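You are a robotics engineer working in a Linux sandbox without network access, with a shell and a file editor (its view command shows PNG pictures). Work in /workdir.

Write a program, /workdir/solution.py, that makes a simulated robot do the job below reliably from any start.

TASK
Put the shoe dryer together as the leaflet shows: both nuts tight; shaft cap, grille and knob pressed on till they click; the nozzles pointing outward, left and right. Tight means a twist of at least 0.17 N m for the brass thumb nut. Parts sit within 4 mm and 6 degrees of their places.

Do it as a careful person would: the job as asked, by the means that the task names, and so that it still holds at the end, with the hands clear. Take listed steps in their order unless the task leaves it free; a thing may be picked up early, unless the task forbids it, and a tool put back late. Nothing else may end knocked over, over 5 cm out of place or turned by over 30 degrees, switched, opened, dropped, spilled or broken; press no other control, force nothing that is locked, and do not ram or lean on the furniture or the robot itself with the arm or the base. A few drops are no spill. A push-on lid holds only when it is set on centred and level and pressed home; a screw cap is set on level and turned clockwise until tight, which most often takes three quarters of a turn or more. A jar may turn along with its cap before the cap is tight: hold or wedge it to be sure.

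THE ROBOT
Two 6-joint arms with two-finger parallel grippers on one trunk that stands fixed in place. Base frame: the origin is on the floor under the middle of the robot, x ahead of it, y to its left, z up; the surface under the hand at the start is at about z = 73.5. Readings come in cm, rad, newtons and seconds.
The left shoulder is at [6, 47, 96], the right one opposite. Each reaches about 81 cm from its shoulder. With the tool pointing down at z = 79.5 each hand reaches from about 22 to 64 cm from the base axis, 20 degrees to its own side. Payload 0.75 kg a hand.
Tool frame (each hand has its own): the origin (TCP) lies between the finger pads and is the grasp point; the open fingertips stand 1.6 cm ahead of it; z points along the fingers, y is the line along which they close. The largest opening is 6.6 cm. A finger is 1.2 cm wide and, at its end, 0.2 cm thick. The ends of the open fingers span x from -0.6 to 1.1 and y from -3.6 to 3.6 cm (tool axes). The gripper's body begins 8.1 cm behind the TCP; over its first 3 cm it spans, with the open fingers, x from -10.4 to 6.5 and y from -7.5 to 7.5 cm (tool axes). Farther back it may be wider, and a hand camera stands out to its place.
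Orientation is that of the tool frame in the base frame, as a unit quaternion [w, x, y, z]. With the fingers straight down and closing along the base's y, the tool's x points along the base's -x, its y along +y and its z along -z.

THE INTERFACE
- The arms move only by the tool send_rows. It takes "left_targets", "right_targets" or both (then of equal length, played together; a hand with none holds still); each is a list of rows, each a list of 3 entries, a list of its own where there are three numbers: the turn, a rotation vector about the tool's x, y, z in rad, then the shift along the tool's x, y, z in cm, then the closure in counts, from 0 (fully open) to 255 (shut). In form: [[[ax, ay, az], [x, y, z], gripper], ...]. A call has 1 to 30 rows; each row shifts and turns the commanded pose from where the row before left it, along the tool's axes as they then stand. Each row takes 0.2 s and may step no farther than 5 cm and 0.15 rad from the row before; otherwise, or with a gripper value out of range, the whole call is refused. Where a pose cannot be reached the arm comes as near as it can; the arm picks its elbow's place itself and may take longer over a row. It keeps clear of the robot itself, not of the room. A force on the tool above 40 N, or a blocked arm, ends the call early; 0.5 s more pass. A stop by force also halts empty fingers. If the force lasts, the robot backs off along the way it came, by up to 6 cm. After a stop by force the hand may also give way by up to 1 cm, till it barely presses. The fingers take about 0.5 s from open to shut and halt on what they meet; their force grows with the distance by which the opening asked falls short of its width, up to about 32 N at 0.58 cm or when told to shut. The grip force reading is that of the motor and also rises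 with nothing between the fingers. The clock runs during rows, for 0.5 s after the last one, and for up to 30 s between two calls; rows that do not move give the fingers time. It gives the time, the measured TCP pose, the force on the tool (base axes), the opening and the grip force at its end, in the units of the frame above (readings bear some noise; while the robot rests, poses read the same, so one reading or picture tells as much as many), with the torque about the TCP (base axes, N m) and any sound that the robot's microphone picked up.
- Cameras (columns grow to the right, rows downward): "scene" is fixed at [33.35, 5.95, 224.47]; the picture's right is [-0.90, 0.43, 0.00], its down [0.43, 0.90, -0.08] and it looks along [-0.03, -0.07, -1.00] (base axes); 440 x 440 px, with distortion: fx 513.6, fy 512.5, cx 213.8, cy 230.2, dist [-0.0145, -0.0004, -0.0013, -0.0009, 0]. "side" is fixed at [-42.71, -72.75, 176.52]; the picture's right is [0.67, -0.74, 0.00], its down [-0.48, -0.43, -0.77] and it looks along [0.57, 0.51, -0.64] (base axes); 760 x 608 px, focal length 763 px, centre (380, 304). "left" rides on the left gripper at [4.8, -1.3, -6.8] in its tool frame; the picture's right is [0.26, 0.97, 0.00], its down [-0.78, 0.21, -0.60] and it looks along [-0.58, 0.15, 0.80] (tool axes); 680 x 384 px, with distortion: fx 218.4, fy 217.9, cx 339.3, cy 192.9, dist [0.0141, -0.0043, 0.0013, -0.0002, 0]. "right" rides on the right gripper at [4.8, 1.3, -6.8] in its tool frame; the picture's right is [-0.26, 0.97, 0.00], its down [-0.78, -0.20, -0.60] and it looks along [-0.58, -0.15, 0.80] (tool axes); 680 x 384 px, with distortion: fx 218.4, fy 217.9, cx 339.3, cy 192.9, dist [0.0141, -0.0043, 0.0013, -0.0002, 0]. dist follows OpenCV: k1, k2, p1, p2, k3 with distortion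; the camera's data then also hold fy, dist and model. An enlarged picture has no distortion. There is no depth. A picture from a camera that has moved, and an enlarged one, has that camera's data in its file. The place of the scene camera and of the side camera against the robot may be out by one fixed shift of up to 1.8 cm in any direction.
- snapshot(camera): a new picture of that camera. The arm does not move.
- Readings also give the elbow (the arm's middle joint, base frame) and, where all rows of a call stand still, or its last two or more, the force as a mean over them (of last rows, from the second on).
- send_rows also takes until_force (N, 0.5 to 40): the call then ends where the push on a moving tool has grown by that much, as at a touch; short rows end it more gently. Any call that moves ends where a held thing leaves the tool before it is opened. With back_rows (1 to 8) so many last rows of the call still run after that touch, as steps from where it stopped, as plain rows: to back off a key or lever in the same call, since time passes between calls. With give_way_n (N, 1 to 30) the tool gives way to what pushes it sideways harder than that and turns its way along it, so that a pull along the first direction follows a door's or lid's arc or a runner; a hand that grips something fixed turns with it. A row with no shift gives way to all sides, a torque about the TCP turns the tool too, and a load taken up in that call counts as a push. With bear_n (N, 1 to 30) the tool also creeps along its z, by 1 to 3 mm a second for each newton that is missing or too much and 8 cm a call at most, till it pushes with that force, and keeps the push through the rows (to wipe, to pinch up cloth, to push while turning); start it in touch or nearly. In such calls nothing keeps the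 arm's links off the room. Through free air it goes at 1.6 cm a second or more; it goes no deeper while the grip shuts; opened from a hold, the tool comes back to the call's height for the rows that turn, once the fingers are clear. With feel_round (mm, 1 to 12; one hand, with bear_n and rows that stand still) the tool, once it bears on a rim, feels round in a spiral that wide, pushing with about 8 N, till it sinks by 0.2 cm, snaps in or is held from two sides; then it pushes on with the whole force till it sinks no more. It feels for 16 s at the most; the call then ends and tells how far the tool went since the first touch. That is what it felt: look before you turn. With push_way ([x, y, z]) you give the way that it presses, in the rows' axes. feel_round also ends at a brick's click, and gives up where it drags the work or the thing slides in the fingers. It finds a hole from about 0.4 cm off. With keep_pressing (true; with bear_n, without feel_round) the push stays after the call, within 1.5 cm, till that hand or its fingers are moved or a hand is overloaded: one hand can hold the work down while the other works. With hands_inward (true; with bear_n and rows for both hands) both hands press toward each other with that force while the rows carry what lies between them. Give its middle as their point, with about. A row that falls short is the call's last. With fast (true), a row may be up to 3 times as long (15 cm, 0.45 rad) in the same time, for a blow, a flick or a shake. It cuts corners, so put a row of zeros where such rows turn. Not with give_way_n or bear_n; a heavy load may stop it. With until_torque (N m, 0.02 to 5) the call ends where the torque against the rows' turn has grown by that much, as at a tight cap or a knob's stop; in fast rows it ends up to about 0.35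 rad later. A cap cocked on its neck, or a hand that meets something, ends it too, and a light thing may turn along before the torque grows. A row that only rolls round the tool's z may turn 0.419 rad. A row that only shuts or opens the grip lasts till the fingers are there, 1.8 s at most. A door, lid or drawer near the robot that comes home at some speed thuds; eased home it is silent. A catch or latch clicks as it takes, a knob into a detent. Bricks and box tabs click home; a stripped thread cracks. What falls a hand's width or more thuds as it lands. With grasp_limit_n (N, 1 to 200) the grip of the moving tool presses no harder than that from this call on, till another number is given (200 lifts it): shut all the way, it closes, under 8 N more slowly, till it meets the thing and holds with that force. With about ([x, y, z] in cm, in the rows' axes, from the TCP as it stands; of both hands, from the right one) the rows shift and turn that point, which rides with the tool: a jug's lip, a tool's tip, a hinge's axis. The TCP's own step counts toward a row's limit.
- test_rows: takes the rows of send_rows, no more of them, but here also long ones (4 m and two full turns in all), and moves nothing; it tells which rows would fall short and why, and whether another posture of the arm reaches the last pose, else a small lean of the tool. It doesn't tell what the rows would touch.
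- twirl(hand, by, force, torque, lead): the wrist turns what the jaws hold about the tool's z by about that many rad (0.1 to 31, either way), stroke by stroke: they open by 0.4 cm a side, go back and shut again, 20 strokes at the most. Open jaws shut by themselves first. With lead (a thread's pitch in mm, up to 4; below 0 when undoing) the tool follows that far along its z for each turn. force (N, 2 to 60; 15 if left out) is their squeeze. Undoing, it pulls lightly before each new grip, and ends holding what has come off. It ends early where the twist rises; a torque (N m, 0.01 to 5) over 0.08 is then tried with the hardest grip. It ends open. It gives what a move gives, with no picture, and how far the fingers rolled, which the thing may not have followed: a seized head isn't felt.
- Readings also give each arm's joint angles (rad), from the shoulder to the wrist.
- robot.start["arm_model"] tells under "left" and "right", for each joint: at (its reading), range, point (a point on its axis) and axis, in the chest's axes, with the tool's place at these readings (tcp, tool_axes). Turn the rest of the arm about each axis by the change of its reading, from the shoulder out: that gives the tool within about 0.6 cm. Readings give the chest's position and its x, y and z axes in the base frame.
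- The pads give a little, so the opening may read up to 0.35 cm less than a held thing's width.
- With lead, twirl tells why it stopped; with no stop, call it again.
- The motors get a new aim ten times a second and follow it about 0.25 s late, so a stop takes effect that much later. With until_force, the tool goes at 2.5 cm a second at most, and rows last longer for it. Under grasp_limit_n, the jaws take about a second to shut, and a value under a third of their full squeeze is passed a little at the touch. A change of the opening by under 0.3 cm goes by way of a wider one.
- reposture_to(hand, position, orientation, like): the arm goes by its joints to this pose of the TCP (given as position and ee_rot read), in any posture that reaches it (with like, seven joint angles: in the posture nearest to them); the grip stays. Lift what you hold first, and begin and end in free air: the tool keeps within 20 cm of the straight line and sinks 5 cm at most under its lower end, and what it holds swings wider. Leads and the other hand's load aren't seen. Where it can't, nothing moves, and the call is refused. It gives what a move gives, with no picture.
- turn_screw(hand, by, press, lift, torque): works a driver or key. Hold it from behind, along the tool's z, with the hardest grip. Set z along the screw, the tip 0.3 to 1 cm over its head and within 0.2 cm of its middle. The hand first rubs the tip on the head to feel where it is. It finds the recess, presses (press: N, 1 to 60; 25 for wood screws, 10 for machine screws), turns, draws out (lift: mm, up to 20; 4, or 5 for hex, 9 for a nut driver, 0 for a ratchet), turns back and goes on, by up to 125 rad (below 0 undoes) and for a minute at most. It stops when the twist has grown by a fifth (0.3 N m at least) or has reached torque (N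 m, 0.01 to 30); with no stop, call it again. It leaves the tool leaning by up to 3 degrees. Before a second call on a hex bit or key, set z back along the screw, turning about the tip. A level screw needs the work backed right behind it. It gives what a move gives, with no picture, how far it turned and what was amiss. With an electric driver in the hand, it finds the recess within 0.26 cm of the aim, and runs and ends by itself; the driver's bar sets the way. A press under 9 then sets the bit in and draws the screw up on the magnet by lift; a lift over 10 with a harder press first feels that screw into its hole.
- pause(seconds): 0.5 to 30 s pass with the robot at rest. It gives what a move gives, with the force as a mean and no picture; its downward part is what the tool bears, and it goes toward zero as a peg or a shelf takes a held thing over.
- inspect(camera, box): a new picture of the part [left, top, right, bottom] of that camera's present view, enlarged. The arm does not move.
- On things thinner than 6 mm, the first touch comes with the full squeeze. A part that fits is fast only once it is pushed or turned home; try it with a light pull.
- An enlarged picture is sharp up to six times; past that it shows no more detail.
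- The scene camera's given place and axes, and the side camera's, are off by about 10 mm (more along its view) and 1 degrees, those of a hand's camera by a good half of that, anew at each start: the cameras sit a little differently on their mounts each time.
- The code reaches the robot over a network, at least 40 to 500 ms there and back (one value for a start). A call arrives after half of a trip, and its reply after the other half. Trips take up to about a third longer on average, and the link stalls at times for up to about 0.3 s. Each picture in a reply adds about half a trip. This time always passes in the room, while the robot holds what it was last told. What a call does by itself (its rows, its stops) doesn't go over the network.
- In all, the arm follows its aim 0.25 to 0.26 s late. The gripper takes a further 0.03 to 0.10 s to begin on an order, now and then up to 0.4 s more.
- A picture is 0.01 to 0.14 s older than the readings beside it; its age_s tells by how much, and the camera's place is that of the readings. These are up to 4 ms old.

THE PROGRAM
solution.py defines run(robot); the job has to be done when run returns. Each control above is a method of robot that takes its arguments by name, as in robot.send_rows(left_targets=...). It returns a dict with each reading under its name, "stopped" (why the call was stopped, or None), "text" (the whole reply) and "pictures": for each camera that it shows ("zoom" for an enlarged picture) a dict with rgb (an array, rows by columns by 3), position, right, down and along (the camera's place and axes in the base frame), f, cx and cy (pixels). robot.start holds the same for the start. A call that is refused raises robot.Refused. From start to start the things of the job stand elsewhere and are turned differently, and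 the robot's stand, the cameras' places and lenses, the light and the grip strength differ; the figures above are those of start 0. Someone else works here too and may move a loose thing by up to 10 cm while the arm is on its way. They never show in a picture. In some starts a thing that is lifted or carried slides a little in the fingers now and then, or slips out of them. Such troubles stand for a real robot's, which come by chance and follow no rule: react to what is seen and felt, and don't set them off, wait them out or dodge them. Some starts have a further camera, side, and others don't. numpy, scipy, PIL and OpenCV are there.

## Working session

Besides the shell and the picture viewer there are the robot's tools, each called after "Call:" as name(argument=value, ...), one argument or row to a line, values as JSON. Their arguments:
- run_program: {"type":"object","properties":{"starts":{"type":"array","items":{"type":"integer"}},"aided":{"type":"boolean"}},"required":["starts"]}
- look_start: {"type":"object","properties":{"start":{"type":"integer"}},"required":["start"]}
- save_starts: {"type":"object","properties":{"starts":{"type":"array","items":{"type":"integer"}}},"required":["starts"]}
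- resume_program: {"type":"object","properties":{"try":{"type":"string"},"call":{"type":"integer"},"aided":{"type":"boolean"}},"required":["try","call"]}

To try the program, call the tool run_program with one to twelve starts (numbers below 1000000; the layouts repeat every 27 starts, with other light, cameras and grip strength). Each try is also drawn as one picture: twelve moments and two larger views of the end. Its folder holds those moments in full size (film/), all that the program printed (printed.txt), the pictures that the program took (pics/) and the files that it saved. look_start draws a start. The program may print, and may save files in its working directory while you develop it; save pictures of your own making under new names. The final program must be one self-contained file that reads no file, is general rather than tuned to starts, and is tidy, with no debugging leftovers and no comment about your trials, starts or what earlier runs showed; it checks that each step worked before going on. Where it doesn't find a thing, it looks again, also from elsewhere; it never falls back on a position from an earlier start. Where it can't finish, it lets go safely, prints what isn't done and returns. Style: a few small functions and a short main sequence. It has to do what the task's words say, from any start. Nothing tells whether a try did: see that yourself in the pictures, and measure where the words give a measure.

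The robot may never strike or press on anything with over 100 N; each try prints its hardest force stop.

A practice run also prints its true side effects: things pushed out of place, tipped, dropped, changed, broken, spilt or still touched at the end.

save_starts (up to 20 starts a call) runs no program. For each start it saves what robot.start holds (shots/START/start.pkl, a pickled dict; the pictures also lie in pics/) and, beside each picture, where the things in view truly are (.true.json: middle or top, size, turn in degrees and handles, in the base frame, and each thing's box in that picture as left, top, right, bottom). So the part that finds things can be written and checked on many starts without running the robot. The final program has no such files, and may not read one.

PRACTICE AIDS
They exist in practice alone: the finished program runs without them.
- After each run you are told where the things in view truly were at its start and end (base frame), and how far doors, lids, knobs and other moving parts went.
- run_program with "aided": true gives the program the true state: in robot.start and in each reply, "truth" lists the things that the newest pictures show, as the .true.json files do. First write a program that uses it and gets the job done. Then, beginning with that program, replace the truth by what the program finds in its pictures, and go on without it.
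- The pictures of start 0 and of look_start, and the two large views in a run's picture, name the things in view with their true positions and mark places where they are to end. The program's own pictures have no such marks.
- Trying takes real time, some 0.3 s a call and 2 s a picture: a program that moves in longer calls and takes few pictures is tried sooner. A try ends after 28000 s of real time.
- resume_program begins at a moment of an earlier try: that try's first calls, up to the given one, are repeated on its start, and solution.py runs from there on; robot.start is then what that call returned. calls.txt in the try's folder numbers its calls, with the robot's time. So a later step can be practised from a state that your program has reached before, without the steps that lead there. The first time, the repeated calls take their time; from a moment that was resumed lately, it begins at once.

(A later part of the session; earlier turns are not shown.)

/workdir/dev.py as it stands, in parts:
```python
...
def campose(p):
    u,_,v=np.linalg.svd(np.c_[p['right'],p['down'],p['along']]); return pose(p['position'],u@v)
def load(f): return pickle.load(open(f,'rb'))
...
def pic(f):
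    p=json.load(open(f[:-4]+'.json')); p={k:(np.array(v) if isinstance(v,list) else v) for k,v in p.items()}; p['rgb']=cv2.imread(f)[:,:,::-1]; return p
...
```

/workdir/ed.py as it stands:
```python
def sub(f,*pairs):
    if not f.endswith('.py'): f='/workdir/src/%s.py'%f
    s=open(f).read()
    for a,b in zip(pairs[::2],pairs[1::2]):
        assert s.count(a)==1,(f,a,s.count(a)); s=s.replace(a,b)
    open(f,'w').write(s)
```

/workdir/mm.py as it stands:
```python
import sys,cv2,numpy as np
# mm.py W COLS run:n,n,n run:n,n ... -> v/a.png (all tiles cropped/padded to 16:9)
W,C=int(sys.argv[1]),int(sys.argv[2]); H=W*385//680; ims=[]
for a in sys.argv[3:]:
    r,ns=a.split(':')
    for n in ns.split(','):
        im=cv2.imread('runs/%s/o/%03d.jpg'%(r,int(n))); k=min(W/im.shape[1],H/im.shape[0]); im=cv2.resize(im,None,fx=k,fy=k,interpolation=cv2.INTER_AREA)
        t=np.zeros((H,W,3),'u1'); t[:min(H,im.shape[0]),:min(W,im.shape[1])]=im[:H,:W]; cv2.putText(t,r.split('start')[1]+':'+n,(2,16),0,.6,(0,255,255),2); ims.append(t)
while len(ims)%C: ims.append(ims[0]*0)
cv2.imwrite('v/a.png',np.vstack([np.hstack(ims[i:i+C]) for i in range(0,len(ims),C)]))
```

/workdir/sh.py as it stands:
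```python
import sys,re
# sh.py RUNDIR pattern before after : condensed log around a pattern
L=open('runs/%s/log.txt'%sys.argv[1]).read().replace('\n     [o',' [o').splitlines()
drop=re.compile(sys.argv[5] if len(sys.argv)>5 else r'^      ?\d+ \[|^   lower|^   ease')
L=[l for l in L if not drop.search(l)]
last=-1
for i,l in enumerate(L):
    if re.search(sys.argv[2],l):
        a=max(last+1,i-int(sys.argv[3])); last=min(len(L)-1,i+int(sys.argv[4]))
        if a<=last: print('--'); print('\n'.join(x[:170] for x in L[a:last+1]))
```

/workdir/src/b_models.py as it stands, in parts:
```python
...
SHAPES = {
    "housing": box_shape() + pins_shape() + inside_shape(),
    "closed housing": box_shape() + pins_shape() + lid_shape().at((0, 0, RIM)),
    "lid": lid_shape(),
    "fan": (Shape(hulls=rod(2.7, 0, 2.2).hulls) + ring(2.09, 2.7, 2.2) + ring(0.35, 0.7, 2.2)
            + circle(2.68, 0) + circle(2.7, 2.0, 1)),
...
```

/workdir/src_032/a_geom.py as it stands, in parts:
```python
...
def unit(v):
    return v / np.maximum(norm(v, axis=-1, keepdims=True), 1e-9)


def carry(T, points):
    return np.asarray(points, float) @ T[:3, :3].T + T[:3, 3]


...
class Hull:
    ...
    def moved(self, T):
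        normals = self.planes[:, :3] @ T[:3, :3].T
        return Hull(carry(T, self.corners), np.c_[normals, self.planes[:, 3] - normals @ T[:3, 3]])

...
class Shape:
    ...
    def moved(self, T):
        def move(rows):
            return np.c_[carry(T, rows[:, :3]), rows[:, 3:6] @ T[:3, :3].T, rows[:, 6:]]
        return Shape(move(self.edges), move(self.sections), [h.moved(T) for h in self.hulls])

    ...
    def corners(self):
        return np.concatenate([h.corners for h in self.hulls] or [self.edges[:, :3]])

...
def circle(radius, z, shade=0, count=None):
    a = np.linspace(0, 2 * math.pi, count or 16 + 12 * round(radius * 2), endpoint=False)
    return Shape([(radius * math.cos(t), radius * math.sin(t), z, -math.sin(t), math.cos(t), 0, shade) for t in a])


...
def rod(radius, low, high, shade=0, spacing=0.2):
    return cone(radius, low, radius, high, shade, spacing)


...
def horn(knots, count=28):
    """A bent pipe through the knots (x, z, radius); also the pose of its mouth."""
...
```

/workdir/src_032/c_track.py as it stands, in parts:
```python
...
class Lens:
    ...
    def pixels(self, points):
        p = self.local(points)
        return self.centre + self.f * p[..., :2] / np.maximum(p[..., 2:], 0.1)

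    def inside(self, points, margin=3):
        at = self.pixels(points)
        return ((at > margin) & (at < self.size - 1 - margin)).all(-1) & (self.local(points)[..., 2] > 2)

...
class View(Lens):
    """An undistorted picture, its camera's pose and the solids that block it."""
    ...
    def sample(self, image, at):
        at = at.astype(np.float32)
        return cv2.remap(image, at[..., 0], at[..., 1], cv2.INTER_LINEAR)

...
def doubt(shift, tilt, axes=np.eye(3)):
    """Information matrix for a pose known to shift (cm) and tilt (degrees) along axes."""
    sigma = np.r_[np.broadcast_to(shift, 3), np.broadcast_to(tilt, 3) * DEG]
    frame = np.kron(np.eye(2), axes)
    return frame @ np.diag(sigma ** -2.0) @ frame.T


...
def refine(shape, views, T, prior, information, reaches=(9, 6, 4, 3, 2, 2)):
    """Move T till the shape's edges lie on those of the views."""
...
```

```bash
cd /workdir && cat > t45.py <<'E'
from t40 import *
from multiprocessing import Pool
data=load('v/nozz.pkl')[::2]+load('v/nozz.pkl')[1::6]; Vs=[]
for f,T,s in data: p=pic(f); Vs.append(View(p,campose(p)))
def noz(x):
    k=[(x[0],2.4,x[1])]+[tuple(x[2+3*i:5+3*i]) for i in range(4)]
    pipe,mouth=horn(k); o=circle(x[14],0.03,-1,40)+circle(x[15],0.03,0,40)
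    return pipe+o.moved(mouth)+rod(1.7,0,2.4)+circle(1.7,0)+circle(1.4,0)
x=np.array([-0.03,1.74,0.275,4.1,1.59,1.125,5.165,1.484,2.67,5.93,1.287,4.21,6.455,1.036,0.87,0.98])
def ev(a):
    x,Ts=a; s=noz(x); fs=[refine(s,[V],T,T,doubt(1,4),(3,2,2,2)) for V,T in zip(Vs,Ts)]
    return np.mean([f.score for f in fs]),[f.T for f in fs]
Ts=[d[1] for d in data]; t0=time.time()
with Pool(2) as P_:
    best,Ts=ev((x,Ts)); print(best,time.time()-t0,flush=True)
    for step in (0.06,0.06,0.04,0.04,0.03,0.02):
        for i in range(16):
            if i in (3,8): continue
            d=np.eye(16)[i]*step*(0.5 if i in(1,4,7,10,13,14,15) else 1)
            r=P_.map(ev,[(x+d,Ts),(x-d,Ts)]); k=int(r[1][0]>r[0][0])
            if r[k][0]>best+2e-4: x=x+d*(1-2*k); best,Ts=r[k]
        print(step,round(best,4),np.round(x,3).tolist(),noz(x).corners.min(0),noz(x).corners.max(0),round(time.time()-t0),flush=True)
        if time.time()-t0>430: break
E
OMP_NUM_THREADS=1 timeout 570 python t45.py
```

```text
0.6364412771233152 1.4699435234069824
0.06 0.6606 [-0.03, 1.74, 0.275, 4.1, 1.56, 1.185, 5.165, 1.484, 2.67, 5.93, 1.287, 4.21, 6.515, 1.066, 0.84, 0.95] [-1.75 -1.72  0.  ] [4.58 1.72 7.49] 17
0.06 0.6763 [0.03, 1.77, 0.215, 4.1, 1.56, 1.185, 5.165, 1.484, 2.67, 5.93, 1.287, 4.21, 6.515, 1.066, 0.84, 0.92] [-1.71 -1.75  0.  ] [4.57 1.75 7.5 ] 31
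0.04 0.6812 [0.03, 1.77, 0.215, 4.1, 1.56, 1.185, 5.165, 1.484, 2.67, 5.93, 1.287, 4.25, 6.475, 1.066, 0.84, 0.9] [-1.7  -1.75  0.  ] [4.55 1.75 7.48] 49
0.04 0.687 [0.03, 1.77, 0.215, 4.1, 1.56, 1.145, 5.165, 1.484, 2.67, 5.93, 1.287, 4.25, 6.475, 1.066, 0.84, 0.88] [-1.71 -1.75  0.  ] [4.56 1.75 7.47] 69
0.03 0.6917 [0.03, 1.77, 0.215, 4.1, 1.56, 1.115, 5.165, 1.484, 2.67, 5.93, 1.287, 4.22, 6.475, 1.051, 0.84, 0.865] [-1.72 -1.75  0.  ] [4.56 1.75 7.45] 89
0.02 0.6922 [0.03, 1.77, 0.215, 4.1, 1.56, 1.115, 5.165, 1.484, 2.67, 5.93, 1.287, 4.22, 6.475, 1.051, 0.84, 0.855] [-1.72 -1.75  0.  ] [4.56 1.75 7.45] 108
```

```bash
cd /workdir && python - <<'E'
from ed import sub
sub('b_models','''horn([(-0.03, 2.4, 1.74), (0.275, 4.1, 1.59), (1.125, 5.165, 1.484),
                        (2.67, 5.93, 1.287), (4.21, 6.455, 1.036)])''','''horn([(0.03, 2.4, 1.76), (0.215, 4.1, 1.56), (1.12, 5.165, 1.484),
                        (2.67, 5.93, 1.287), (4.22, 6.47, 1.05)])''')
sub('b_models','circle(0.87, 0.03, -1, 40) + circle(0.98, 0.03, 0, 40)','circle(0.845, 0.03, -1, 44) + circle(0.97, 0.03, 0, 24)')
sub('b_models','rod(1.72, 0, 2.4) + circle(1.72, 0)','rod(1.7, 0, 2.4) + circle(1.7, 0)')
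E
cat > t46.py <<'E'
from t40 import *
o=[]
for fn,h,N,T,th,_ in load('v/seated.pkl'):
    p=pic(fn); V=View(p,campose(p)); s=SHAPES['nozzle']; fit=refine(s,[V],N,N,doubt(1,4))
    ts=SHAPES['long tube' if h>10 else 'short tube']; V.blockers=[x.moved(fit.T) for x in s.hulls]; ft=refine(ts,[V],T,T,doubt(1,3))
    d=fit.T[:3,3]-carry(ft.T,(0,0,h-2.2)); sight=unit(fit.T[:3,3]-V.eye); o.append((round(th),round(fit.score,2),round(d@sight,2)))
print([tuple(map(float,x)) for x in o],np.median([x[2] for x in o]),np.std([x[2] for x in o]))
E
python t46.py; grep -n "^MOVE nozzle\|^Trouble" runs/032_start81/log.txt | head -12 | cut -c1-130; python sh.py 032_start81 "found nozzle" 0 0 | head -12
```

```text
[(28.0, 0.72, -0.31), (29.0, 0.77, -0.05), (33.0, 0.63, 0.09), (29.0, 0.65, -0.29), (90.0, 0.65, 0.12), (33.0, 0.73, 0.08), (34.0, 0.74, 0.01), (32.0, 0.72, 0.17), (30.0, 0.76, -0.1), (30.0, 0.73, -0.24), (38.0, 0.56, -0.06), (32.0, 0.75, -0.12), (64.0, 0.63, 0.05), (40.0, 0.72, 0.12), (31.0, 0.6, 0.38), (38.0, 0.74, -0.06), (31.0, 0.75, -0.08)] -0.05 0.1702166337998297
1083:MOVE nozzle right True 4.0 [ 32.38 -44.38  75.8 ] [-0.05  0.08 -1.  ] [29.48  5.16 86.  ]
1144:MOVE nozzle right True 5.1 [ 44.   -29.11  75.92] [-0.17 -0.18 -0.97] [37.44  5.94 92.  ]
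1148:Trouble: the nozzle is not where it was
1157:MOVE nozzle right True 4.4 [ 43.02 -24.32  76.43] [ 0.04  0.5  -0.87] [37.44  5.94 92.  ]
1256:Trouble: the nozzle does not sit right
1264:MOVE nozzle left True 4.7 [37.7   6.47 94.33] [-0.01 -0.01 -1.  ] [37.48  6.07 92.  ]
1268:Trouble: the nozzle is not where it was
1285:MOVE nozzle right True 7.8 [ 30.06 -58.6   77.42] [-0.86  0.03 -0.52] [37.59  6.27 92.  ]
1289:Trouble: the nozzle is not where it was
1298:MOVE nozzle right True 7.1 [ 30.93 -60.67  77.26] [ 0.52  0.38 -0.76] [37.59  6.27 92.  ]
1302:Trouble: the nozzle is not where it was
1311:MOVE nozzle right True 8.8 [ 59.7  -48.25  76.41] [ 0.36 -0.2  -0.91] [37.59  6.27 92.  ]
--
  found nozzle 0.6 [ 33.55 -23.32  73.36] 1.0
--
  found nozzle 0.55 [ 59.45 -47.82  73.38] 1.0
--
  found nozzle 0.5 [ 32.49 -44.73  73.47] 1.0
--
  found nozzle 0.39 [ 44.   -30.21  74.35] 0.53
--
  found nozzle 0.57 [ 60.23 -48.75  73.43] 1.0
--
  found nozzle 0.3 [ 30.64 -62.92  75.26] 0.31
```

```bash
cd /workdir && sed -n '1144,1157p;1256,1312p' runs/032_start81/log.txt | tr '\n' '~' | sed 's/~     \[o/ [o/g' | tr '~' '\n' | grep -v "^   ease" | cut -c1-150; sed -n '1157,1256p' runs/032_start81/log.txt | tr '\n' '~' | sed 's/~     \[o/ [o/g' | tr '~' '\n' | grep "track\|hold\|FINAL\|at pick" | cut -c1-130; grep -n "\[o0[01]" -B3 runs/032_start81/log.txt | grep -A3 "found rack" | head
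```

```text
MOVE nozzle right True 5.1 [ 44.   -29.11  75.92] [-0.17 -0.18 -0.97] [37.44  5.94 92.  ]
  travel right [ 45.19 -27.84  83.71] risk 1.1 32
  track nozzle 0.22 151 [-1.41 -0.3  -0.13] [-0.19  5.15  0.99] [o242] c1051
Trouble: the nozzle is not where it was
  travel right [ 24. -66. 106.] risk 0.9 27
  housing 0.74 224 [ 0.13  0.05 -0.03] [ 0.02 -0.   -0.09] [o243] c1061
  found nozzle 0.57 [ 60.23 -48.75  73.43] 1.0
  found nozzle 0.3 [ 30.64 -62.92  75.26] 0.31
  found nozzle 0.28 [ 43.13 -23.65  73.51] 1.0
  AUDIT nozzle [ 34.3 -25.   77.1] 0 9.2 [o244] c1061
MOVE nozzle right True 4.4 [ 43.02 -24.32  76.43] [ 0.04  0.5  -0.87] [37.44  5.94 92.  ]
Trouble: the nozzle does not sit right
  travel right [ 24. -66. 106.] risk 1.1 33
  housing 0.72 220 [ 0.1  -0.08 -0.03] [ 0.02 -0.   -0.01] [o267] c1149
  found nozzle 0.57 [ 60.24 -48.74  73.43] 1.0
  found nozzle 0.29 [ 27.64 -56.6   78.41] -0.46
  AUDIT nozzle [ 34.3 -25.   77.1] 0 32.1 [o268] c1149
MOVE nozzle left True 4.7 [37.7   6.47 94.33] [-0.01 -0.01 -1.  ] [37.48  6.07 92.  ]
  travel left [ 37.74   6.57 104.05] risk 1.5 43
  track nozzle 0.31 140 [ 0.05 -0.03 -0.61] [-0.61  0.86  2.12] [o269] c1152
Trouble: the nozzle is not where it was
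  travel left [ 39.23  12.08 108.8 ] risk 1.4 40
  housing 0.62 284 [ 0.1   0.35 -0.34] [ 0.42  0.53 -0.24] [o270] c1155
  track nozzle 0.32 175 [ 0.24  0.22 -0.06] [-0.11 -0.82 24.83] [o271] c1156
  travel left [ 36.51   9.92 104.1 ] risk 0.6 18
  found nozzle 0.43 [38.38  0.73 80.4 ] 1.0 [o272] c1158
  travel left [  2.  80. 106.] risk 1.5 43
  housing 0.71 208 [ 0.02 -0.25 -0.03] [ 0.02 -0.    0.11] [o273] c1169
  found nozzle 0.57 [ 60.32 -48.67  73.43] 1.0
  found nozzle 0.28 [ 27.98 -56.51  78.38] -0.44
  AUDIT nozzle [36.8  6.9 95.7] 0 6.9
  AUDIT nozzle [ 34.3 -25.   77.1] 0 26.2 [o274] c1169
MOVE nozzle right True 7.8 [ 30.06 -58.6   77.42] [-0.86  0.03 -0.52] [37.59  6.27 92.  ]
  travel right [ 34.06 -58.75  80.83] risk 0.7 20
  track nozzle 0.22 129 [-3.61 -1.34 -0.21] [-10.61   5.25   5.79] [o275] c1171
Trouble: the nozzle is not where it was
  travel right [ 24. -66. 106.] risk 0.7 20
  housing 0.71 208 [ 0.02 -0.25 -0.03] [ 0.02 -0.    0.11] [o276] c1181
  found nozzle 0.56 [ 60.31 -48.67  73.43] 1.0
  found nozzle 0.27 [ 33.45 -60.34  76.85] -0.12
  AUDIT nozzle [36.8  6.9 95.7] 0 6.9
  AUDIT nozzle [ 34.3 -25.   77.1] 0 26.2 [o277] c1181
MOVE nozzle right True 7.1 [ 30.93 -60.67  77.26] [ 0.52  0.38 -0.76] [37.59  6.27 92.  ]
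  travel right [ 28.01 -62.83  82.53] risk 0.5 14
  track nozzle 0.15 134 [-2.09 -1.28 -0.57] [-3.59  5.19 -3.88] [o278] c1183
Trouble: the nozzle is not where it was
  travel right [ 24. -66. 106.] risk 0.5 15
  housing 0.71 208 [ 0.02 -0.25 -0.03] [ 0.02 -0.    0.11] [o279] c1193
  found nozzle 0.56 [ 60.31 -48.66  73.43] 1.0
  found nozzle 0.3 [ 30.75 -62.97  75.23] 0.31
  AUDIT nozzle [36.8  6.9 95.7] 0 6.9
  AUDIT nozzle [ 34.3 -25.   77.1] 0 26.2 [o280] c1193
MOVE nozzle right True 8.8 [ 59.7  -48.25  76.41] [ 0.36 -0.2  -0.91] [37.59  6.27 92.  ]
  travel right [ 56.51 -46.45  85.49] risk 0.6 17
  track nozzle 0.48 92 [ 0.06  0.71 -0.06] [6.65 2.53 5.97] [o245] c1063
  track nozzle 0.47 99 [ 0.01 -0.01  0.8 ] [-2.6  -0.19 -0.32] [o246] c1065
  track nozzle 0.45 102 [-0.01 -0.05  0.03] [-4.46 -0.99 -1.16] [o247] c1067
  at pick [0.13 0.11 0.03]
  hold 0.45 84 3.28 [ 0.13  0.33 -0.38 -1.72 -5.17 -3.93] [o248] c1073
  hold 0.48 86 3.28 [-0.03 -0.08 -0.06  0.73 -1.38  0.86] [o250] c1076
  hold 0.5 87 3.28 [-0.06 -0.01  0.01  0.1  -0.99  0.86] [o252] c1078
  hold 0.51 86 3.32 [-0.12 -0.05  0.09  0.32 -1.05  1.49] [o255] c1101
  hold 0.5 88 3.32 [-0.02  0.01 -0.04 -0.33 -0.89  0.02] [o257] c1103
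  hold 0.5 87 3.25 [ 0.03 -0.08  0.1   0.28  0.71  1.45] [o260] c1115
  hold 0.52 86 3.25 [ 0.09  0.   -0.08 -0.14  0.49 -0.27] [o262] c1117
  hold 0.48 85 3.25 [-0.07 -0.05 -0.02  0.69 -0.67  0.67] [o264] c1133
  track nozzle 0.41 107 [-0.19 -0.13 -0.05] [ -0.74  -0.81 -23.6 ] [o266] c1138
  FINAL nozzle False [  0.56   0.04   0.02  -0.65   0.18 -22.82]
```

```bash
cd /workdir && rm -f v/a.png && python mm.py 560 3 032_start81:245,247,248,252,266,269,271,272 && python - <<'E'
import cv2,numpy as np
a=cv2.imread('v/a.png'); im=cv2.imread('runs/032_start81/o/244.jpg'); print(im.shape)
c=cv2.resize(im[150:700,50:750],None,fx=1.2,fy=1.2)
import pickle; d=pickle.load(open('runs/032_start81/over1.pkl','rb')); c2=cv2.resize(d['pic']['rgb'][150:700,50:750,::-1],None,fx=1.2,fy=1.2)
cv2.imwrite('v/a.png',np.vstack([a,np.hstack([c,c2])]))
E
```

```text
(1320, 1320, 3)
```

View /workdir/v/a.png

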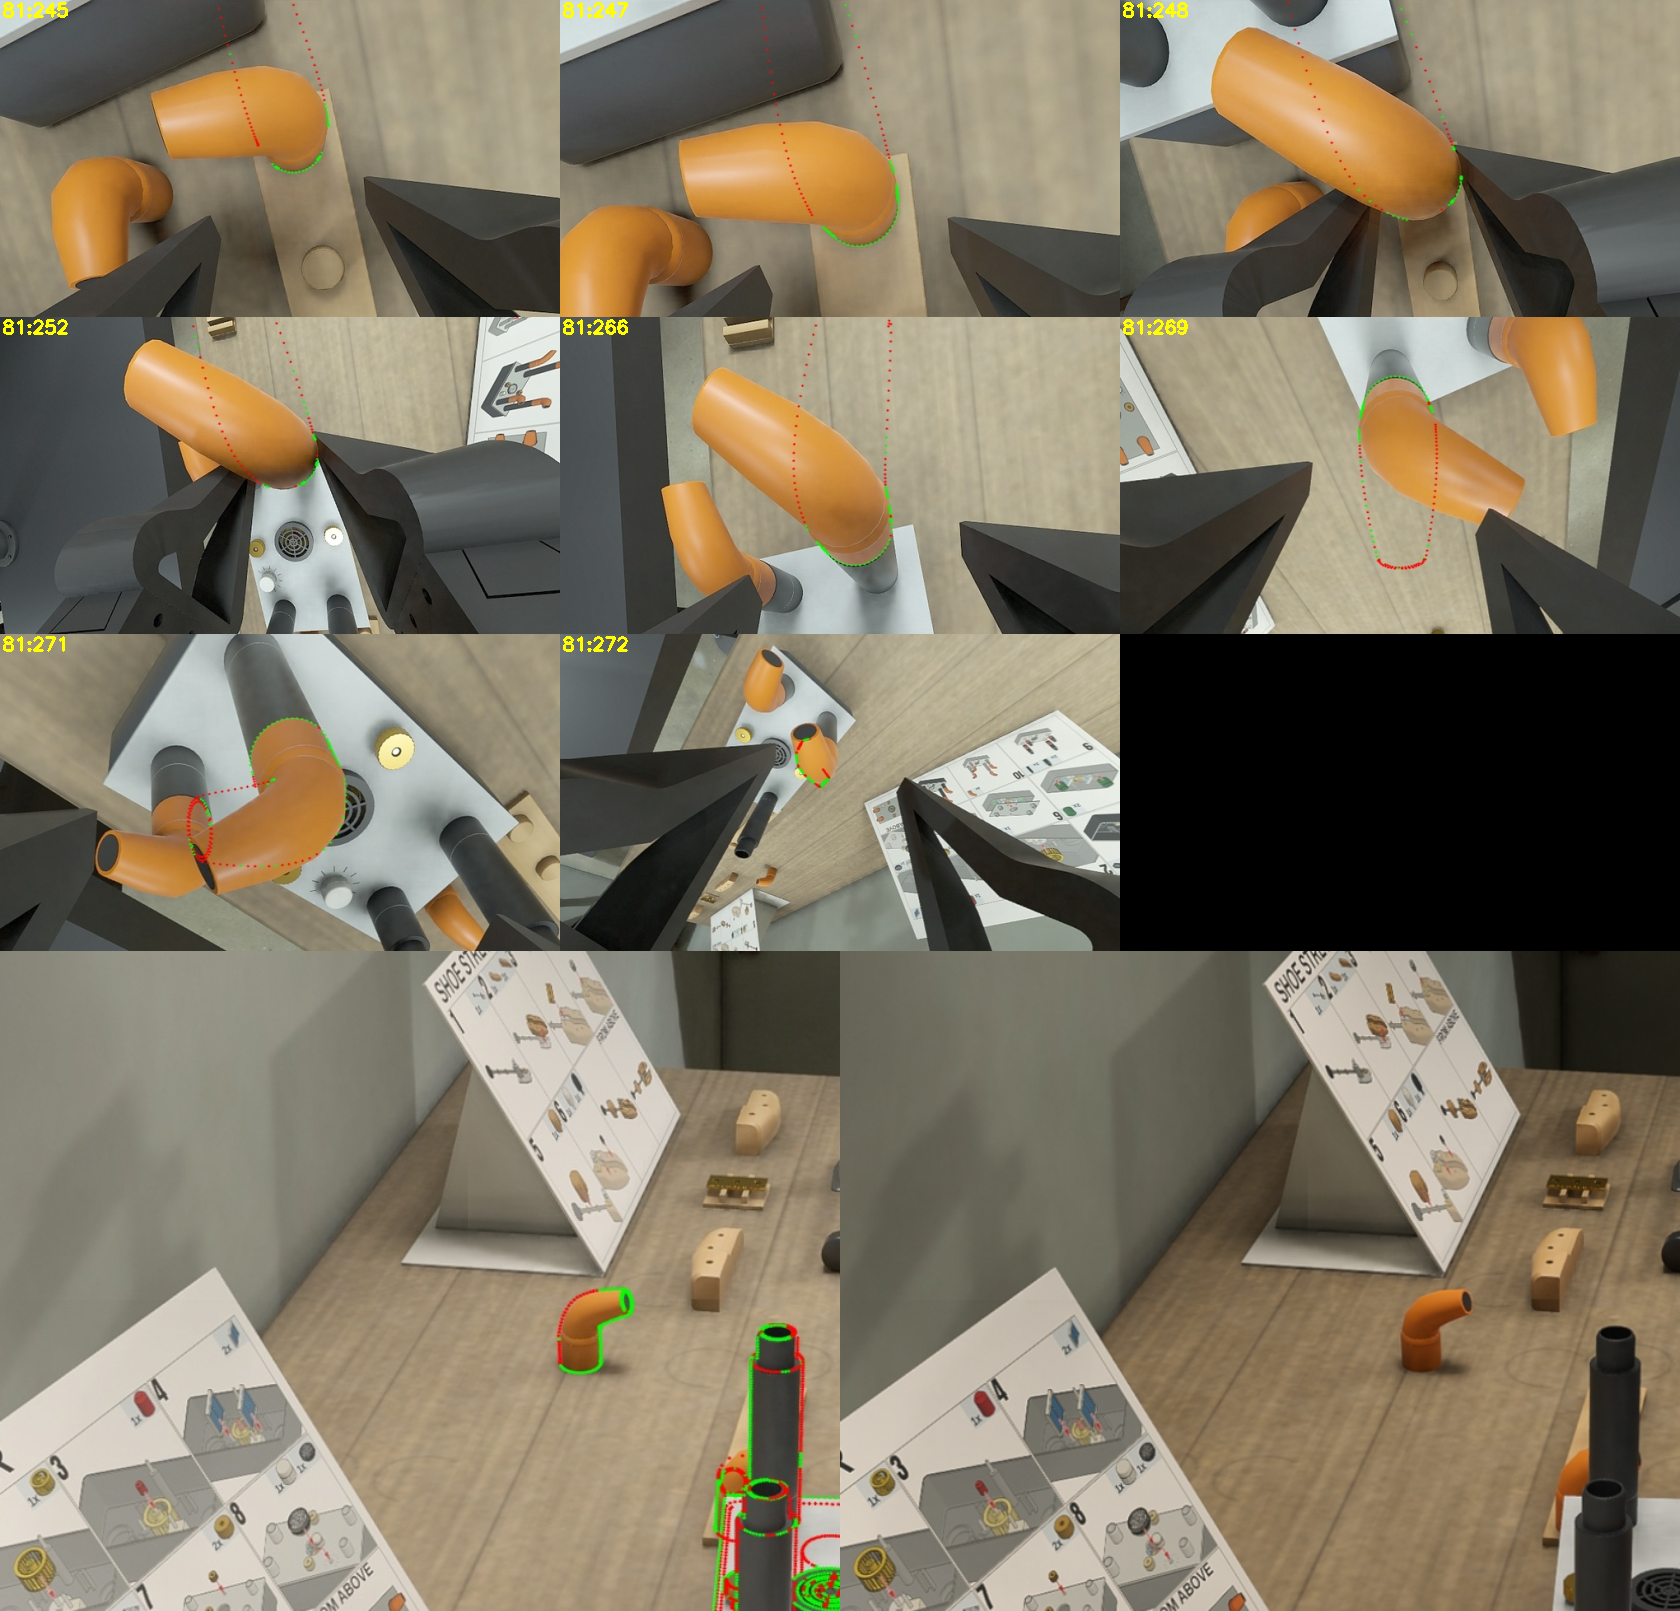

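```bash
cd /workdir && cat > t47.py <<'E'
from t40 import *
o=[]
for f,T,s in load('v/nozz.pkl'):
    p=pic(f); V=View(p,campose(p)); b=carry(T,SHAPES['nozzle'].body); b=b[V.inside(b)]
    c=V.sample(V.rgb,V.pixels(b)[None])[0].astype(float); r=(c[:,0]+5)/(c[:,2]+5); w=V.rgb[::8,::8].reshape(-1,3).astype(float); wr=(w[:,0]+5)/(w[:,2]+5); wr=wr[(wr>1.2)&(wr<2)&(w[:,0]>70)]
    o.append([np.median(r),np.mean(r>1.7),np.mean(r>1.9),np.quantile(wr,.5),np.quantile(wr,.8)])
print(np.quantile(o,[0,.03,.1,.5,.9,1],axis=0))
E
python t47.py; python sh.py 032_start99 "TIGHTEN" 0 400 '^      ?\d+ \[|^   lower|travel|TEXT' | awk '/TIGHTEN/{n++} n>=1' | sed 's/\[o[0-9]*\] c[0-9]*//; s/  */ /g' | cut -c1-125 | awk '/TIGHTEN/{k++} k==2' | head -120
```

```text
[[1.62 0.47 0.47 1.3  1.35]
 [3.43 0.75 0.73 1.34 1.38]
 [3.89 0.85 0.85 1.37 1.39]
 [4.85 1.   0.97 1.48 1.51]
 [6.16 1.   1.   1.65 1.69]
 [8.2  1.   1.   1.71 1.78]]
TIGHTEN left 7.0 3.9000000000000004 [ 0.07 -0.08 -0.99]
 track nut 0.63 145 [-0.07 0.03 0.18] [-0.04 0.03 -0. ] 
 track nut 0.64 144 [-0. -0.02 -0.08] [ 0. 0.05 -0.02] 
 ease 1.21 left 0.3 [-3.3 2.7 0.6] None
 ease 0.3 left 0.16 [ 3.1 -2.8 0. ] stopped in row 1 (left hand): the force 
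 at pick [ 0.15 -0.04 -0.07]
 stroke 50.8 twist -0.04 idle -0.02 [-4.3 4. -0.3] 1.99 None
 track nut 0.55 144 [-0.04 -0.11 0.13] [-0.15 -0.01 0.1 ] 
 nut [-0.11 -0.11 0.22] tool [0.05 0.11 1.1 0.25 0.82 0.9 ]
 ease 1.11 left 0.26 [ 2.9 -2.1 0.9] None
 ease 0.26 left 0.29 [ 1.3 -0.6 0.4] None
 ease 0.29 left 0.49 [-4.5 4.9 1.8] None
 ease 0.49 left 0.48 [-3.2 2.8 1.8] stopped in row 1 (left hand): the force 
 stroke 54.6 twist 0.03 idle -0.0 [-0.4 1.1 0.1] 2.01 None
 track nut 0.57 144 [ 0.04 0.03 -0.05] [-0.08 0.1 -0.11] 
 nut [-0.07 -0.08 0.17] tool [ 0.05 -0.09 1.2 1.15 0.75 -0.21]
 ease 1.21 left 0.49 [ 2.4 -3.5 4.1] stopped in row 3 (left hand): the force 
 ease 0.49 left 0.12 [-1.5 1.4 -2.1] None
 stroke 54.7 twist -0.11 idle -0.04 [-4.3 2.7 0.7] 2.34 stopped in row 3 (left hand): the torque grew by the amount asked; th
 wrench -1.321 twist -0.07 idle -0.04 [-3.7 2.5 0.2] 2.34
 wrench -1.255 twist 0.28 idle -0.04 [-6.4 4.8 0.7] 2.34
 wrench -1.199 twist 0.23 idle -0.04 [-6.2 3.4 2.6] 2.35
 wrench -1.152 twist 0.24 idle -0.04 [-4.4 2.7 -0.2] 2.42
 wrench -1.1 twist 0.23 idle -0.04 [-3.7 2.1 3.3] 2.42
 wrench -1.051 twist 0.21 idle -0.04 [-7.8 4.9 8.1] 2.43
 wrench -0.99 twist 0.09 idle -0.04 [-6.9 4.3 3. ] 2.37
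 wrench -0.893 twist 0.15 idle -0.04 [-8.3 6.2 0.5] 2.34
 wrench -0.797 twist 0.18 idle -0.04 [-6.8 4.6 0.9] 2.27
 wrench -0.752 twist 0.21 idle -0.04 [-6.6 5.3 2.8] 2.29
 wrench -0.703 twist 0.22 idle -0.04 [-7.8 5.5 2.8] 2.3
 wrench -0.642 twist 0.03 idle -0.04 [-11. 10.5 -0.1] 2.24
 wrench -0.537 twist 0.08 idle -0.04 [-11.2 11.2 2.6] 2.06
 wrench -0.435 twist 0.05 idle -0.04 [-10. 9.7 -0.9] 1.98
 track nut 0.21 144 [ 0.18 -0.57 0.51] [-0.03 -0.02 0.09] 
 nut [-0.07 -0.08 0.17] tool [-0.8 -0.39 0.11 0.94 1.06 0.44]
 ease 0.89 left 0.91 [-3.9 4.5 -0.4] stopped in row 2 (left hand): the force 
 stroke 58.5 twist 0.03 idle 0.0 [1.5 0. 2.1] 2.01 None
 track nut 0.18 145 [ 0.11 -0.62 0.66] [ 0.08 0.06 -0.23] 
 nut [-0.07 -0.08 0.17] tool [-0.15 -0.07 0.66 2.56 -0.61 -1.01]
 ease 0.71 left 0.3 [-4.4 3.9 -0.4] stopped in row 2 (left hand): the force 
 ease 0.3 left 0.35 [ 0.9 -2.5 -2.5] None
 ease 0.35 left 0.35 [-3. 2.7 -1.4] stopped in row 1 (left hand): the force 
 stroke 62.3 twist 0.02 idle 0.02 [-2.2 2.3 2.1] 2.02 None
 track nut 0.58 145 [ 0.57 -0.24 -0.15] [-0.11 0.1 0.19] 
 nut [ 0.5 -0.32 0.02] tool [-0.78 0.27 0.48 1.95 0.3 -0.37]
 ease 0.95 left 0.87 [-0.7 0.4 1.9] stopped in row 1 (left hand): the force 
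 stroke 62.5 twist -0.06 idle 0.07 [-3.8 3.5 0.5] 2.34 stopped in row 4 (left hand): the torque grew by the amount asked; the
 wrench -1.283 twist -0.04 idle 0.07 [-3. 3.1 0.2] 2.34
 wrench -1.204 twist 0.19 idle 0.07 [-4.4 4.1 0.2] 2.36
 wrench -1.159 twist 0.24 idle 0.07 [0.6 0.2 3.1] 2.37
 wrench -1.109 twist 0.18 idle 0.07 [ 0.2 -1.6 2.6] 2.38
 wrench -1.058 twist 0.19 idle 0.07 [-3.8 4.3 0.4] 2.4
 wrench -1.006 twist 0.09 idle 0.07 [-4.4 4.3 0. ] 2.4
 wrench -0.896 twist 0.08 idle 0.07 [0.1 1.4 0.3] 2.36
 wrench -0.796 twist -0.04 idle 0.07 [-3.5 3.3 0. ] 2.36
 wrench -0.696 twist 0.08 idle 0.07 [-2.7 3.2 -0.2] 2.29
 wrench -0.607 twist 0.27 idle 0.07 [-0.9 2. 0.6] 2.32
 wrench -0.561 twist 0.23 idle 0.07 [-4.3 4.4 0.6] 2.35
 wrench -0.502 twist 0.2 idle 0.07 [-4.1 4.9 0.5] 2.39
 wrench -0.456 twist 0.21 idle 0.07 [-4.4 4. 0.6] 2.39
 wrench -0.404 twist 0.17 idle 0.07 [-3. 2.6 -0.4] 2.4
 track nut 0.56 144 [ 0.13 0.18 -0.18] [ 0.16 -0.09 -0.11] 
 nut [ 0.63 -0.14 -0.16] tool [-0.05 -0.02 0.3 1.95 -0.99 0.69]
 ease 0.33 left 0.46 [ 3.6 -4.3 3.1] stopped in row 1 (left hand): the force 
 stroke 66.3 twist 0.02 idle 0.01 [ 2. -2.5 -0.3] 2.01 None
 track nut 0.56 144 [-0.16 -0.15 0.31] [-0.09 0.11 -0.03] 
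 nut [ 0.47 -0.29 0.15] tool [ 0.22 0.18 1.17 3.98 -1.49 -0.59]
 ease 1.21 left 0.47 [ 1.7 -1.1 7.2] None
 ease 0.47 left 0.49 [ 5.5 -5.7 3.4] None
 ease 0.49 left 0.32 [-1.8 1.7 -0.9] None
 ease 0.32 left 0.19 [-1.7 1.4 -0.4] None
 stroke 66.5 twist -0.1 idle -0.01 [-4.3 4.6 -0.2] 2.35 stopped in row 4 (left hand): the torque grew by the amount asked; th
 wrench -1.227 twist -0.02 idle -0.01 [-5. 3.8 0. ] 2.34
 wrench -1.155 twist 0.25 idle -0.01 [-6.3 3.2 0. ] 2.37
 wrench -1.101 twist 0.24 idle -0.01 [-5.9 3.7 0.9] 2.38
 wrench -1.048 twist 0.21 idle -0.01 [-5.1 2.4 3.8] 2.4
 wrench -0.994 twist 0.19 idle -0.01 [-3.5 -1.8 9.6] 2.4
 wrench -0.942 twist 0.14 idle -0.01 [-5.7 2.7 7.2] 2.38
 wrench -0.846 twist 0.13 idle -0.01 [-7.8 3.9 4.5] 2.3
 wrench -0.745 twist 0.13 idle -0.01 [-3.2 0.2 -0.3] 2.25
 wrench -0.638 twist 0.13 idle -0.01 [-11.5 9. 3.2] 2.18
 wrench -0.536 twist 0.07 idle -0.01 [-11.8 8.9 3.4] 2.07
 wrench -0.435 twist 0.06 idle -0.01 [-11.9 8.6 0.5] 1.93
 wrench -0.34 twist 0.08 idle -0.01 [-7.6 8.1 -0.6] 1.86
 wrench -0.231 twist -0.06 idle -0.01 [-9.4 10. -0.1] 1.63
 wrench -0.133 twist -0.01 idle -0.01 [-5.5 8.9 -2.7] 0.0
 track nut 0.11 145 [-0.23 -0.96 0.56] [ 0. -0.01 0.01] 
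 nut [ 0.47 -0.29 0.15] tool [-0.84 -0.77 0.1 -0.74 1.22 -0.59]
 ease 1.11 left 1.16 [-4.2 4.3 0.4] stopped in row 3 (left hand): the force 
 stroke 70.3 twist 0.1 idle -0.03 [2.3 6.4 0.3] 1.94 None
 track nut 0.15 132 [-0.08 0.4 0.55] [-0.03 -0.02 0.09] 
 nut [ 0.47 -0.29 0.15] tool [-1.34 -1.74 0.6 -2.92 2.13 -0.3 ]
 ease 2.21 left 1.25 [-3.6 4.2 -0.2] stopped in row 5 (left hand): the force 
 ease 1.25 left 0.94 [-3.5 4.1 0. ] stopped in row 3 (left hand): the force 
 ease 0.94 left 0.99 [-4.4 5.2 -0.3] stopped in row 1 (left hand): the force 
 stroke 74.1 twist 0.01 idle -0.0 [ 2.6 -4.6 0.8] 2.03 None
 track nut 0.11 144 [ 0.02 -0.82 0.38] [-0.02 -0.01 0.42] 
 nut [ 0.47 -0.29 0.15] tool [ 0.1 -0.02 -0.01 -0.73 -2.61 -0.45]
 stroke 77.9 twist -0.04 idle -0.01 [ 2.8 -3.6 -0.3] 2.01 None
 track nut 0.1 137 [ 0.25 -0.64 -0.05] [ 0. 0.01 -0.03] 
 nut [ 0.47 -0.29 0.15] tool [-0.02 -0.06 0. -0.71 -2.35 -0.35]
 stroke 81.7 twist 0.0 idle 0.0 [-1.5 2.1 -0.1] 2.0 None
 track nut 0.14 144 [ 0.05 -0.79 0.39] [0. 0. 0.11] 
 nut [ 0.47 -0.29 0.15] tool [ 0. -0.03 0.03 -0.74 -2.61 -0.29]
 stroke 85.5 twist -0.0 idle 0.05 [ 0.5 -0.8 -0.2] 2.03 None
 track nut 0.12 144 [ 0.03 -0.81 0.45] [0.01 0.01 0.11] 
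 nut [ 0.47 -0.29 0.15] tool [-0.06 -0.03 0.29 -0.65 -2.19 -0.12]
 ease 0.3 left 0.75 [-6.1 4.8 -0.5] None
 ease 0.75 left 0.11 [-5.1 5.3 -0.8] None
 stroke 89.3 twist -0.02 idle 0.0 [-3.4 4.3 0.3] 2.04 None
 track nut 0.12 145 [-0.26 -0.98 0.44] [-0.01 0.01 0.11] 
 nut [ 0.47 -0.29 0.15] tool [-1.54 -1.24 -0.14 -0.36 1.6 -0.96]
 ease 1.95 left 0.16 [ 0.3 0.7 -0.3] stopped in row 4 (left hand): the force 
 stroke 93.1 twist 0.03 idle 0.0 [-3.9 4.3 -0.2] 2.04 None
 track nut 0.09 144 [-0.11 0.68 -0.01] [-0. 0.02 -0.06] 
 nut [ 0.47 -0.29 0.15] tool [-0.08 -0.13 0.22 0.88 -0.45 0.14]
 stroke 96.9 twist 0.03 idle 0.01 [-0.3 0.9 0.5] 2.03 None
 track nut 0.07 143 [-0.11 0.64 0.05] [ 0.01 -0.01 -0. ] 
 nut [ 0.47 -0.29 0.15] tool [-0.14 -0.24 0.34 0.93 -0.57 -0.22]
 ease 0.46 left 0.35 [ 0.4 -2.8 9.6] None
```

```bash
cd /workdir && python sh.py 032_start98 "MOVE grille" 0 200 'travel|TEXT|ease' | awk '/== done grille/{exit} 1' | sed 's/ c[0-9]*$//; s/  */ /g' | cut -c1-118 | awk '!/^ [0-9]+ \[|lower/ || NR%3==0' | head -64; grep -c "^      0 \[" runs/032_start98/log.txt; python nz3.py grille 029 030 032 | head -8
```

```text
--
MOVE grille right False 5.8 [30.93 12.48 75.72] [ 0.25 0.43 -0.87] [ 53.7 -40.5 73.5]
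 track grille 0.76 426 [-0.21 0.2 0.59] [ 0.31 -0.14 -2.33] [o016]
 track grille 0.76 425 [ 0.05 -0.13 -0.24] [-0.16 0.01 1.63] [o017]
 at pick [-0.01 0.02 -0.03]
 hold 0.72 424 5.44 [-0.15 0.04 -0.13 0.09 0.01 -0.11] [o018]
 hold 0.77 424 5.44 [ 0. -0. 0.01 -0.05 0.03 0.06] [o019]
 lower [ 0.08 -0.01 0.63] [-3.3 -1.2 1.4]
 lower [0.23 0. 0.37] [-3.8 -0.6 5.8]
 track grille 0.78 425 [ 0.01 -0.06 -0.13] [-0.63 0.51 0.18] [o020]
MOVE nozzle right False 9.7 [ 28.55 -10.16 76.6 ] [ 0.05 -0.01 -1. ] [ 34.5 -45.3 73.5]
 track nozzle 0.65 144 [-0.32 0.17 -0.02] [1.13 3.11 1.79] [o021]
 track nozzle 0.67 142 [-0.04 -0.16 -0.03] [-0.24 -0.4 -0.09] [o022]
 at pick [-0.13 0.03 -0.03]
 hold 0.72 115 3.2 [-0.07 0.1 -0.22 -0.18 0.03 -0.02] [o023]
 hold 0.76 114 3.2 [-0.01 0.04 0.03 -0.56 0.21 -0.29] [o024]
 lower [ 0.01 -0.04 0.58] [0.3 0. 1.6]
 lower [-0.01 -0.07 0. ] [0.9 0.4 2.1]
 track nozzle 0.72 142 [-0.02 -0.08 -0.08] [ 0.78 -0.09 0.09] [o025]
 housing 0.58 585 [ 0.02 0.05 -0. ] [-0.06 -0.09 0.09] [o026]
 tugged [ 1.25 0.51 0. -0.2 -1.08 0.73] [ 7.9 -4.2 -0.5] None
 housing 0.59 839 [ 0.09 -0.23 0.05] [-0.38 -0.18 -0.15] [o027]
 housing 0.58 980 [ 0.14 0.13 -0.03] [ 0. -0.66 0.07] [o028]
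MOVE fan left True 1.9 [26.77 25.43 75.4 ] [-0. -0. -1.] [31.59 3.15 75.5 ]
 track fan 0.76 289 [-0.17 0.08 0.04] [-0.01 -0.26 0. ] [o029]
 track fan 0.77 281 [ 0.06 -0.03 0.03] [ 0.03 -0.22 0.05] [o030]
 at pick [ 0.05 -0.01 -0.11]
 hold 0.73 269 5.14 [ 0.07 -0.04 0.05 -0.09 0.46 0. ] [o031]
 housing 0.62 542 [-0.12 0.1 -0. ] [-0.11 -0.39 0.04] [o032]
 hold 0.71 269 5.14 [-0.02 0.01 0.03 -0.23 -0.21 0. ] [o033]
 seat 0.64 463 [-0.02 0.02 0.04] load off [ 0.15 -0.2 6.03 0.53 -0.01 -0.05] [o034]
 hold 0.71 269 5.14 [ 0.01 -0.01 -0.01 0.12 0.11 -0. ] [o035]
 seat 0.64 396 [-0.06 0.01 -0.01] load off [ 0.02 0.05 3.63 0.05 0.16 -0.02] [o036]
 0 [0.02 0.05] 0.68 [-0.6 0.6 0.6] [-0.05 -0.16 0.02] [0. 0.]
 3 [0.01 0.16] 0.16 [-0.9 2.7 1. ] [-0.29 -0.37 0.02] [0. 0.]
 6 [0.03 0. ] -0.04 [-1.3 3.6 0.4] [-0.29 -0.37 -0.22] [0. 0.]
 9 [ 0.01 -0.03] -0.43 [-1.4 2.3 1.7] [-0.41 -0.37 -0.22] [0. 0.]
 lower [ 0.03 -0.01 1.43] [-1. 4.3 2.5]
 lower [0. 0.02 0.3 ] [-1.8 5.7 3.3]
 lower [ 0.04 0. -0.02] [-2. 4.7 7.7]
 hold 0.72 261 5.14 [ 0.01 -0. -0. 0.16 0.07 -0. ] [o037]
 in -0.02 [ 0.01 -0.01 1. ]
 housing 0.6 562 [-0.01 0. -0.06] [-0.18 -0.46 0.04] [o038]
 track fan 0.74 271 [-0.03 0.08 -0.03] [-0.63 -0.2 0. ] [o039]
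 FINAL fan False [ 0.01 0.02 -0.06 -0.19 0.3 -0. ]
== done fan call 191 cpu 85 wall 579
MOVE cap left True 3.4 [32.34 21.95 75.33] [-0.08 -0.25 -0.97] [31.47 3.25 77.7 ]
 track cap 0.75 116 [-0.05 0.07 -0.04] [0.19 0. 0. ] [o040]
 track cap 0.72 116 [ 0.01 -0.04 0.08] [ 0.09 -0.04 -0.07] [o041]
 at pick [-0.03 0.03 -0.07]
 hold 0.7 91 1.31 [-0.06 0.05 0.06 -0.37 -0.12 -0.22] [o042]
 housing 0.58 704 [ 0.02 0.05 -0.04] [-0.05 -0.24 0.13] [o043]
 hold 0.57 91 1.31 [ 0.01 -0. 0.02 -0.01 0.12 -0.01] [o044]
 seat 0.71 300 [ 0. 0.06 -0.01] load off [ 0.21 0.13 3.74 0.75 -0.42 -0.03] [o045]
 hold 0.49 92 1.31 [-0.03 0.02 0.06 0.29 0.36 0.17] [o046]
 seat 0.68 97 [0.01 0. 0.05] load off [-0.08 -0.12 1.39 -0.8 0.31 -0. ] [o047]
 1 [-0.11 -0.11] 0.47 [ 0.9 -0.4 0.9] [ 0.81 -0.43 0.11] [0. 0.]
 4 [-0.03 0.06] 0.04 [-0.7 1.6 1.6] [ 0.68 -0.53 0.12] [0. 0.]
 7 [0.01 0.05] -0.28 [-0.5 0.6 1.3] [ 0.68 -0.53 0.12] [0. 0.]
 lower [ 0. -0.01 0.05] [-1. 2. 1.9]
 lower [ 0.03 -0.08 -0.06] [-2.6 3. 6. ]
 press 6 -0.08 [0.1 0.6 8.9] [-0.11 1.6 -0.05 0.29 0.23 -0.03]
 press 8 -0.09 [-0.7 0.3 9.2] [-0.07 1.55 -0.09 0.33 0.33 -0.03]
 press 10 -0.06 [-0.5 1.5 6.4] [-0.08 1.41 0.38 0.34 -0.25 0.06]
40
26 Counter({1: 23, 7: 3}) Counter({0: 20, 5: 3, 3: 2, 2: 1})
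7 22 032_start98 0.64 48 261 0 79.82  ['the grille does not go in']
7 17 032_start98 0.54 36 213 0 79.82  ['the grille does not go in']
7 16 032_start98 0.58 84 164 0 79.82  ['the grille does not go in']
1 3 032_start93 0.8 29 179 0 79.82  []
1 3 030_start52 0.52 68 186 22 79.82  []
1 2 032_start84 0.58 62 184 30 79.82  []
1 0 032_start98 0.48 51 308 0 79.82  []
```

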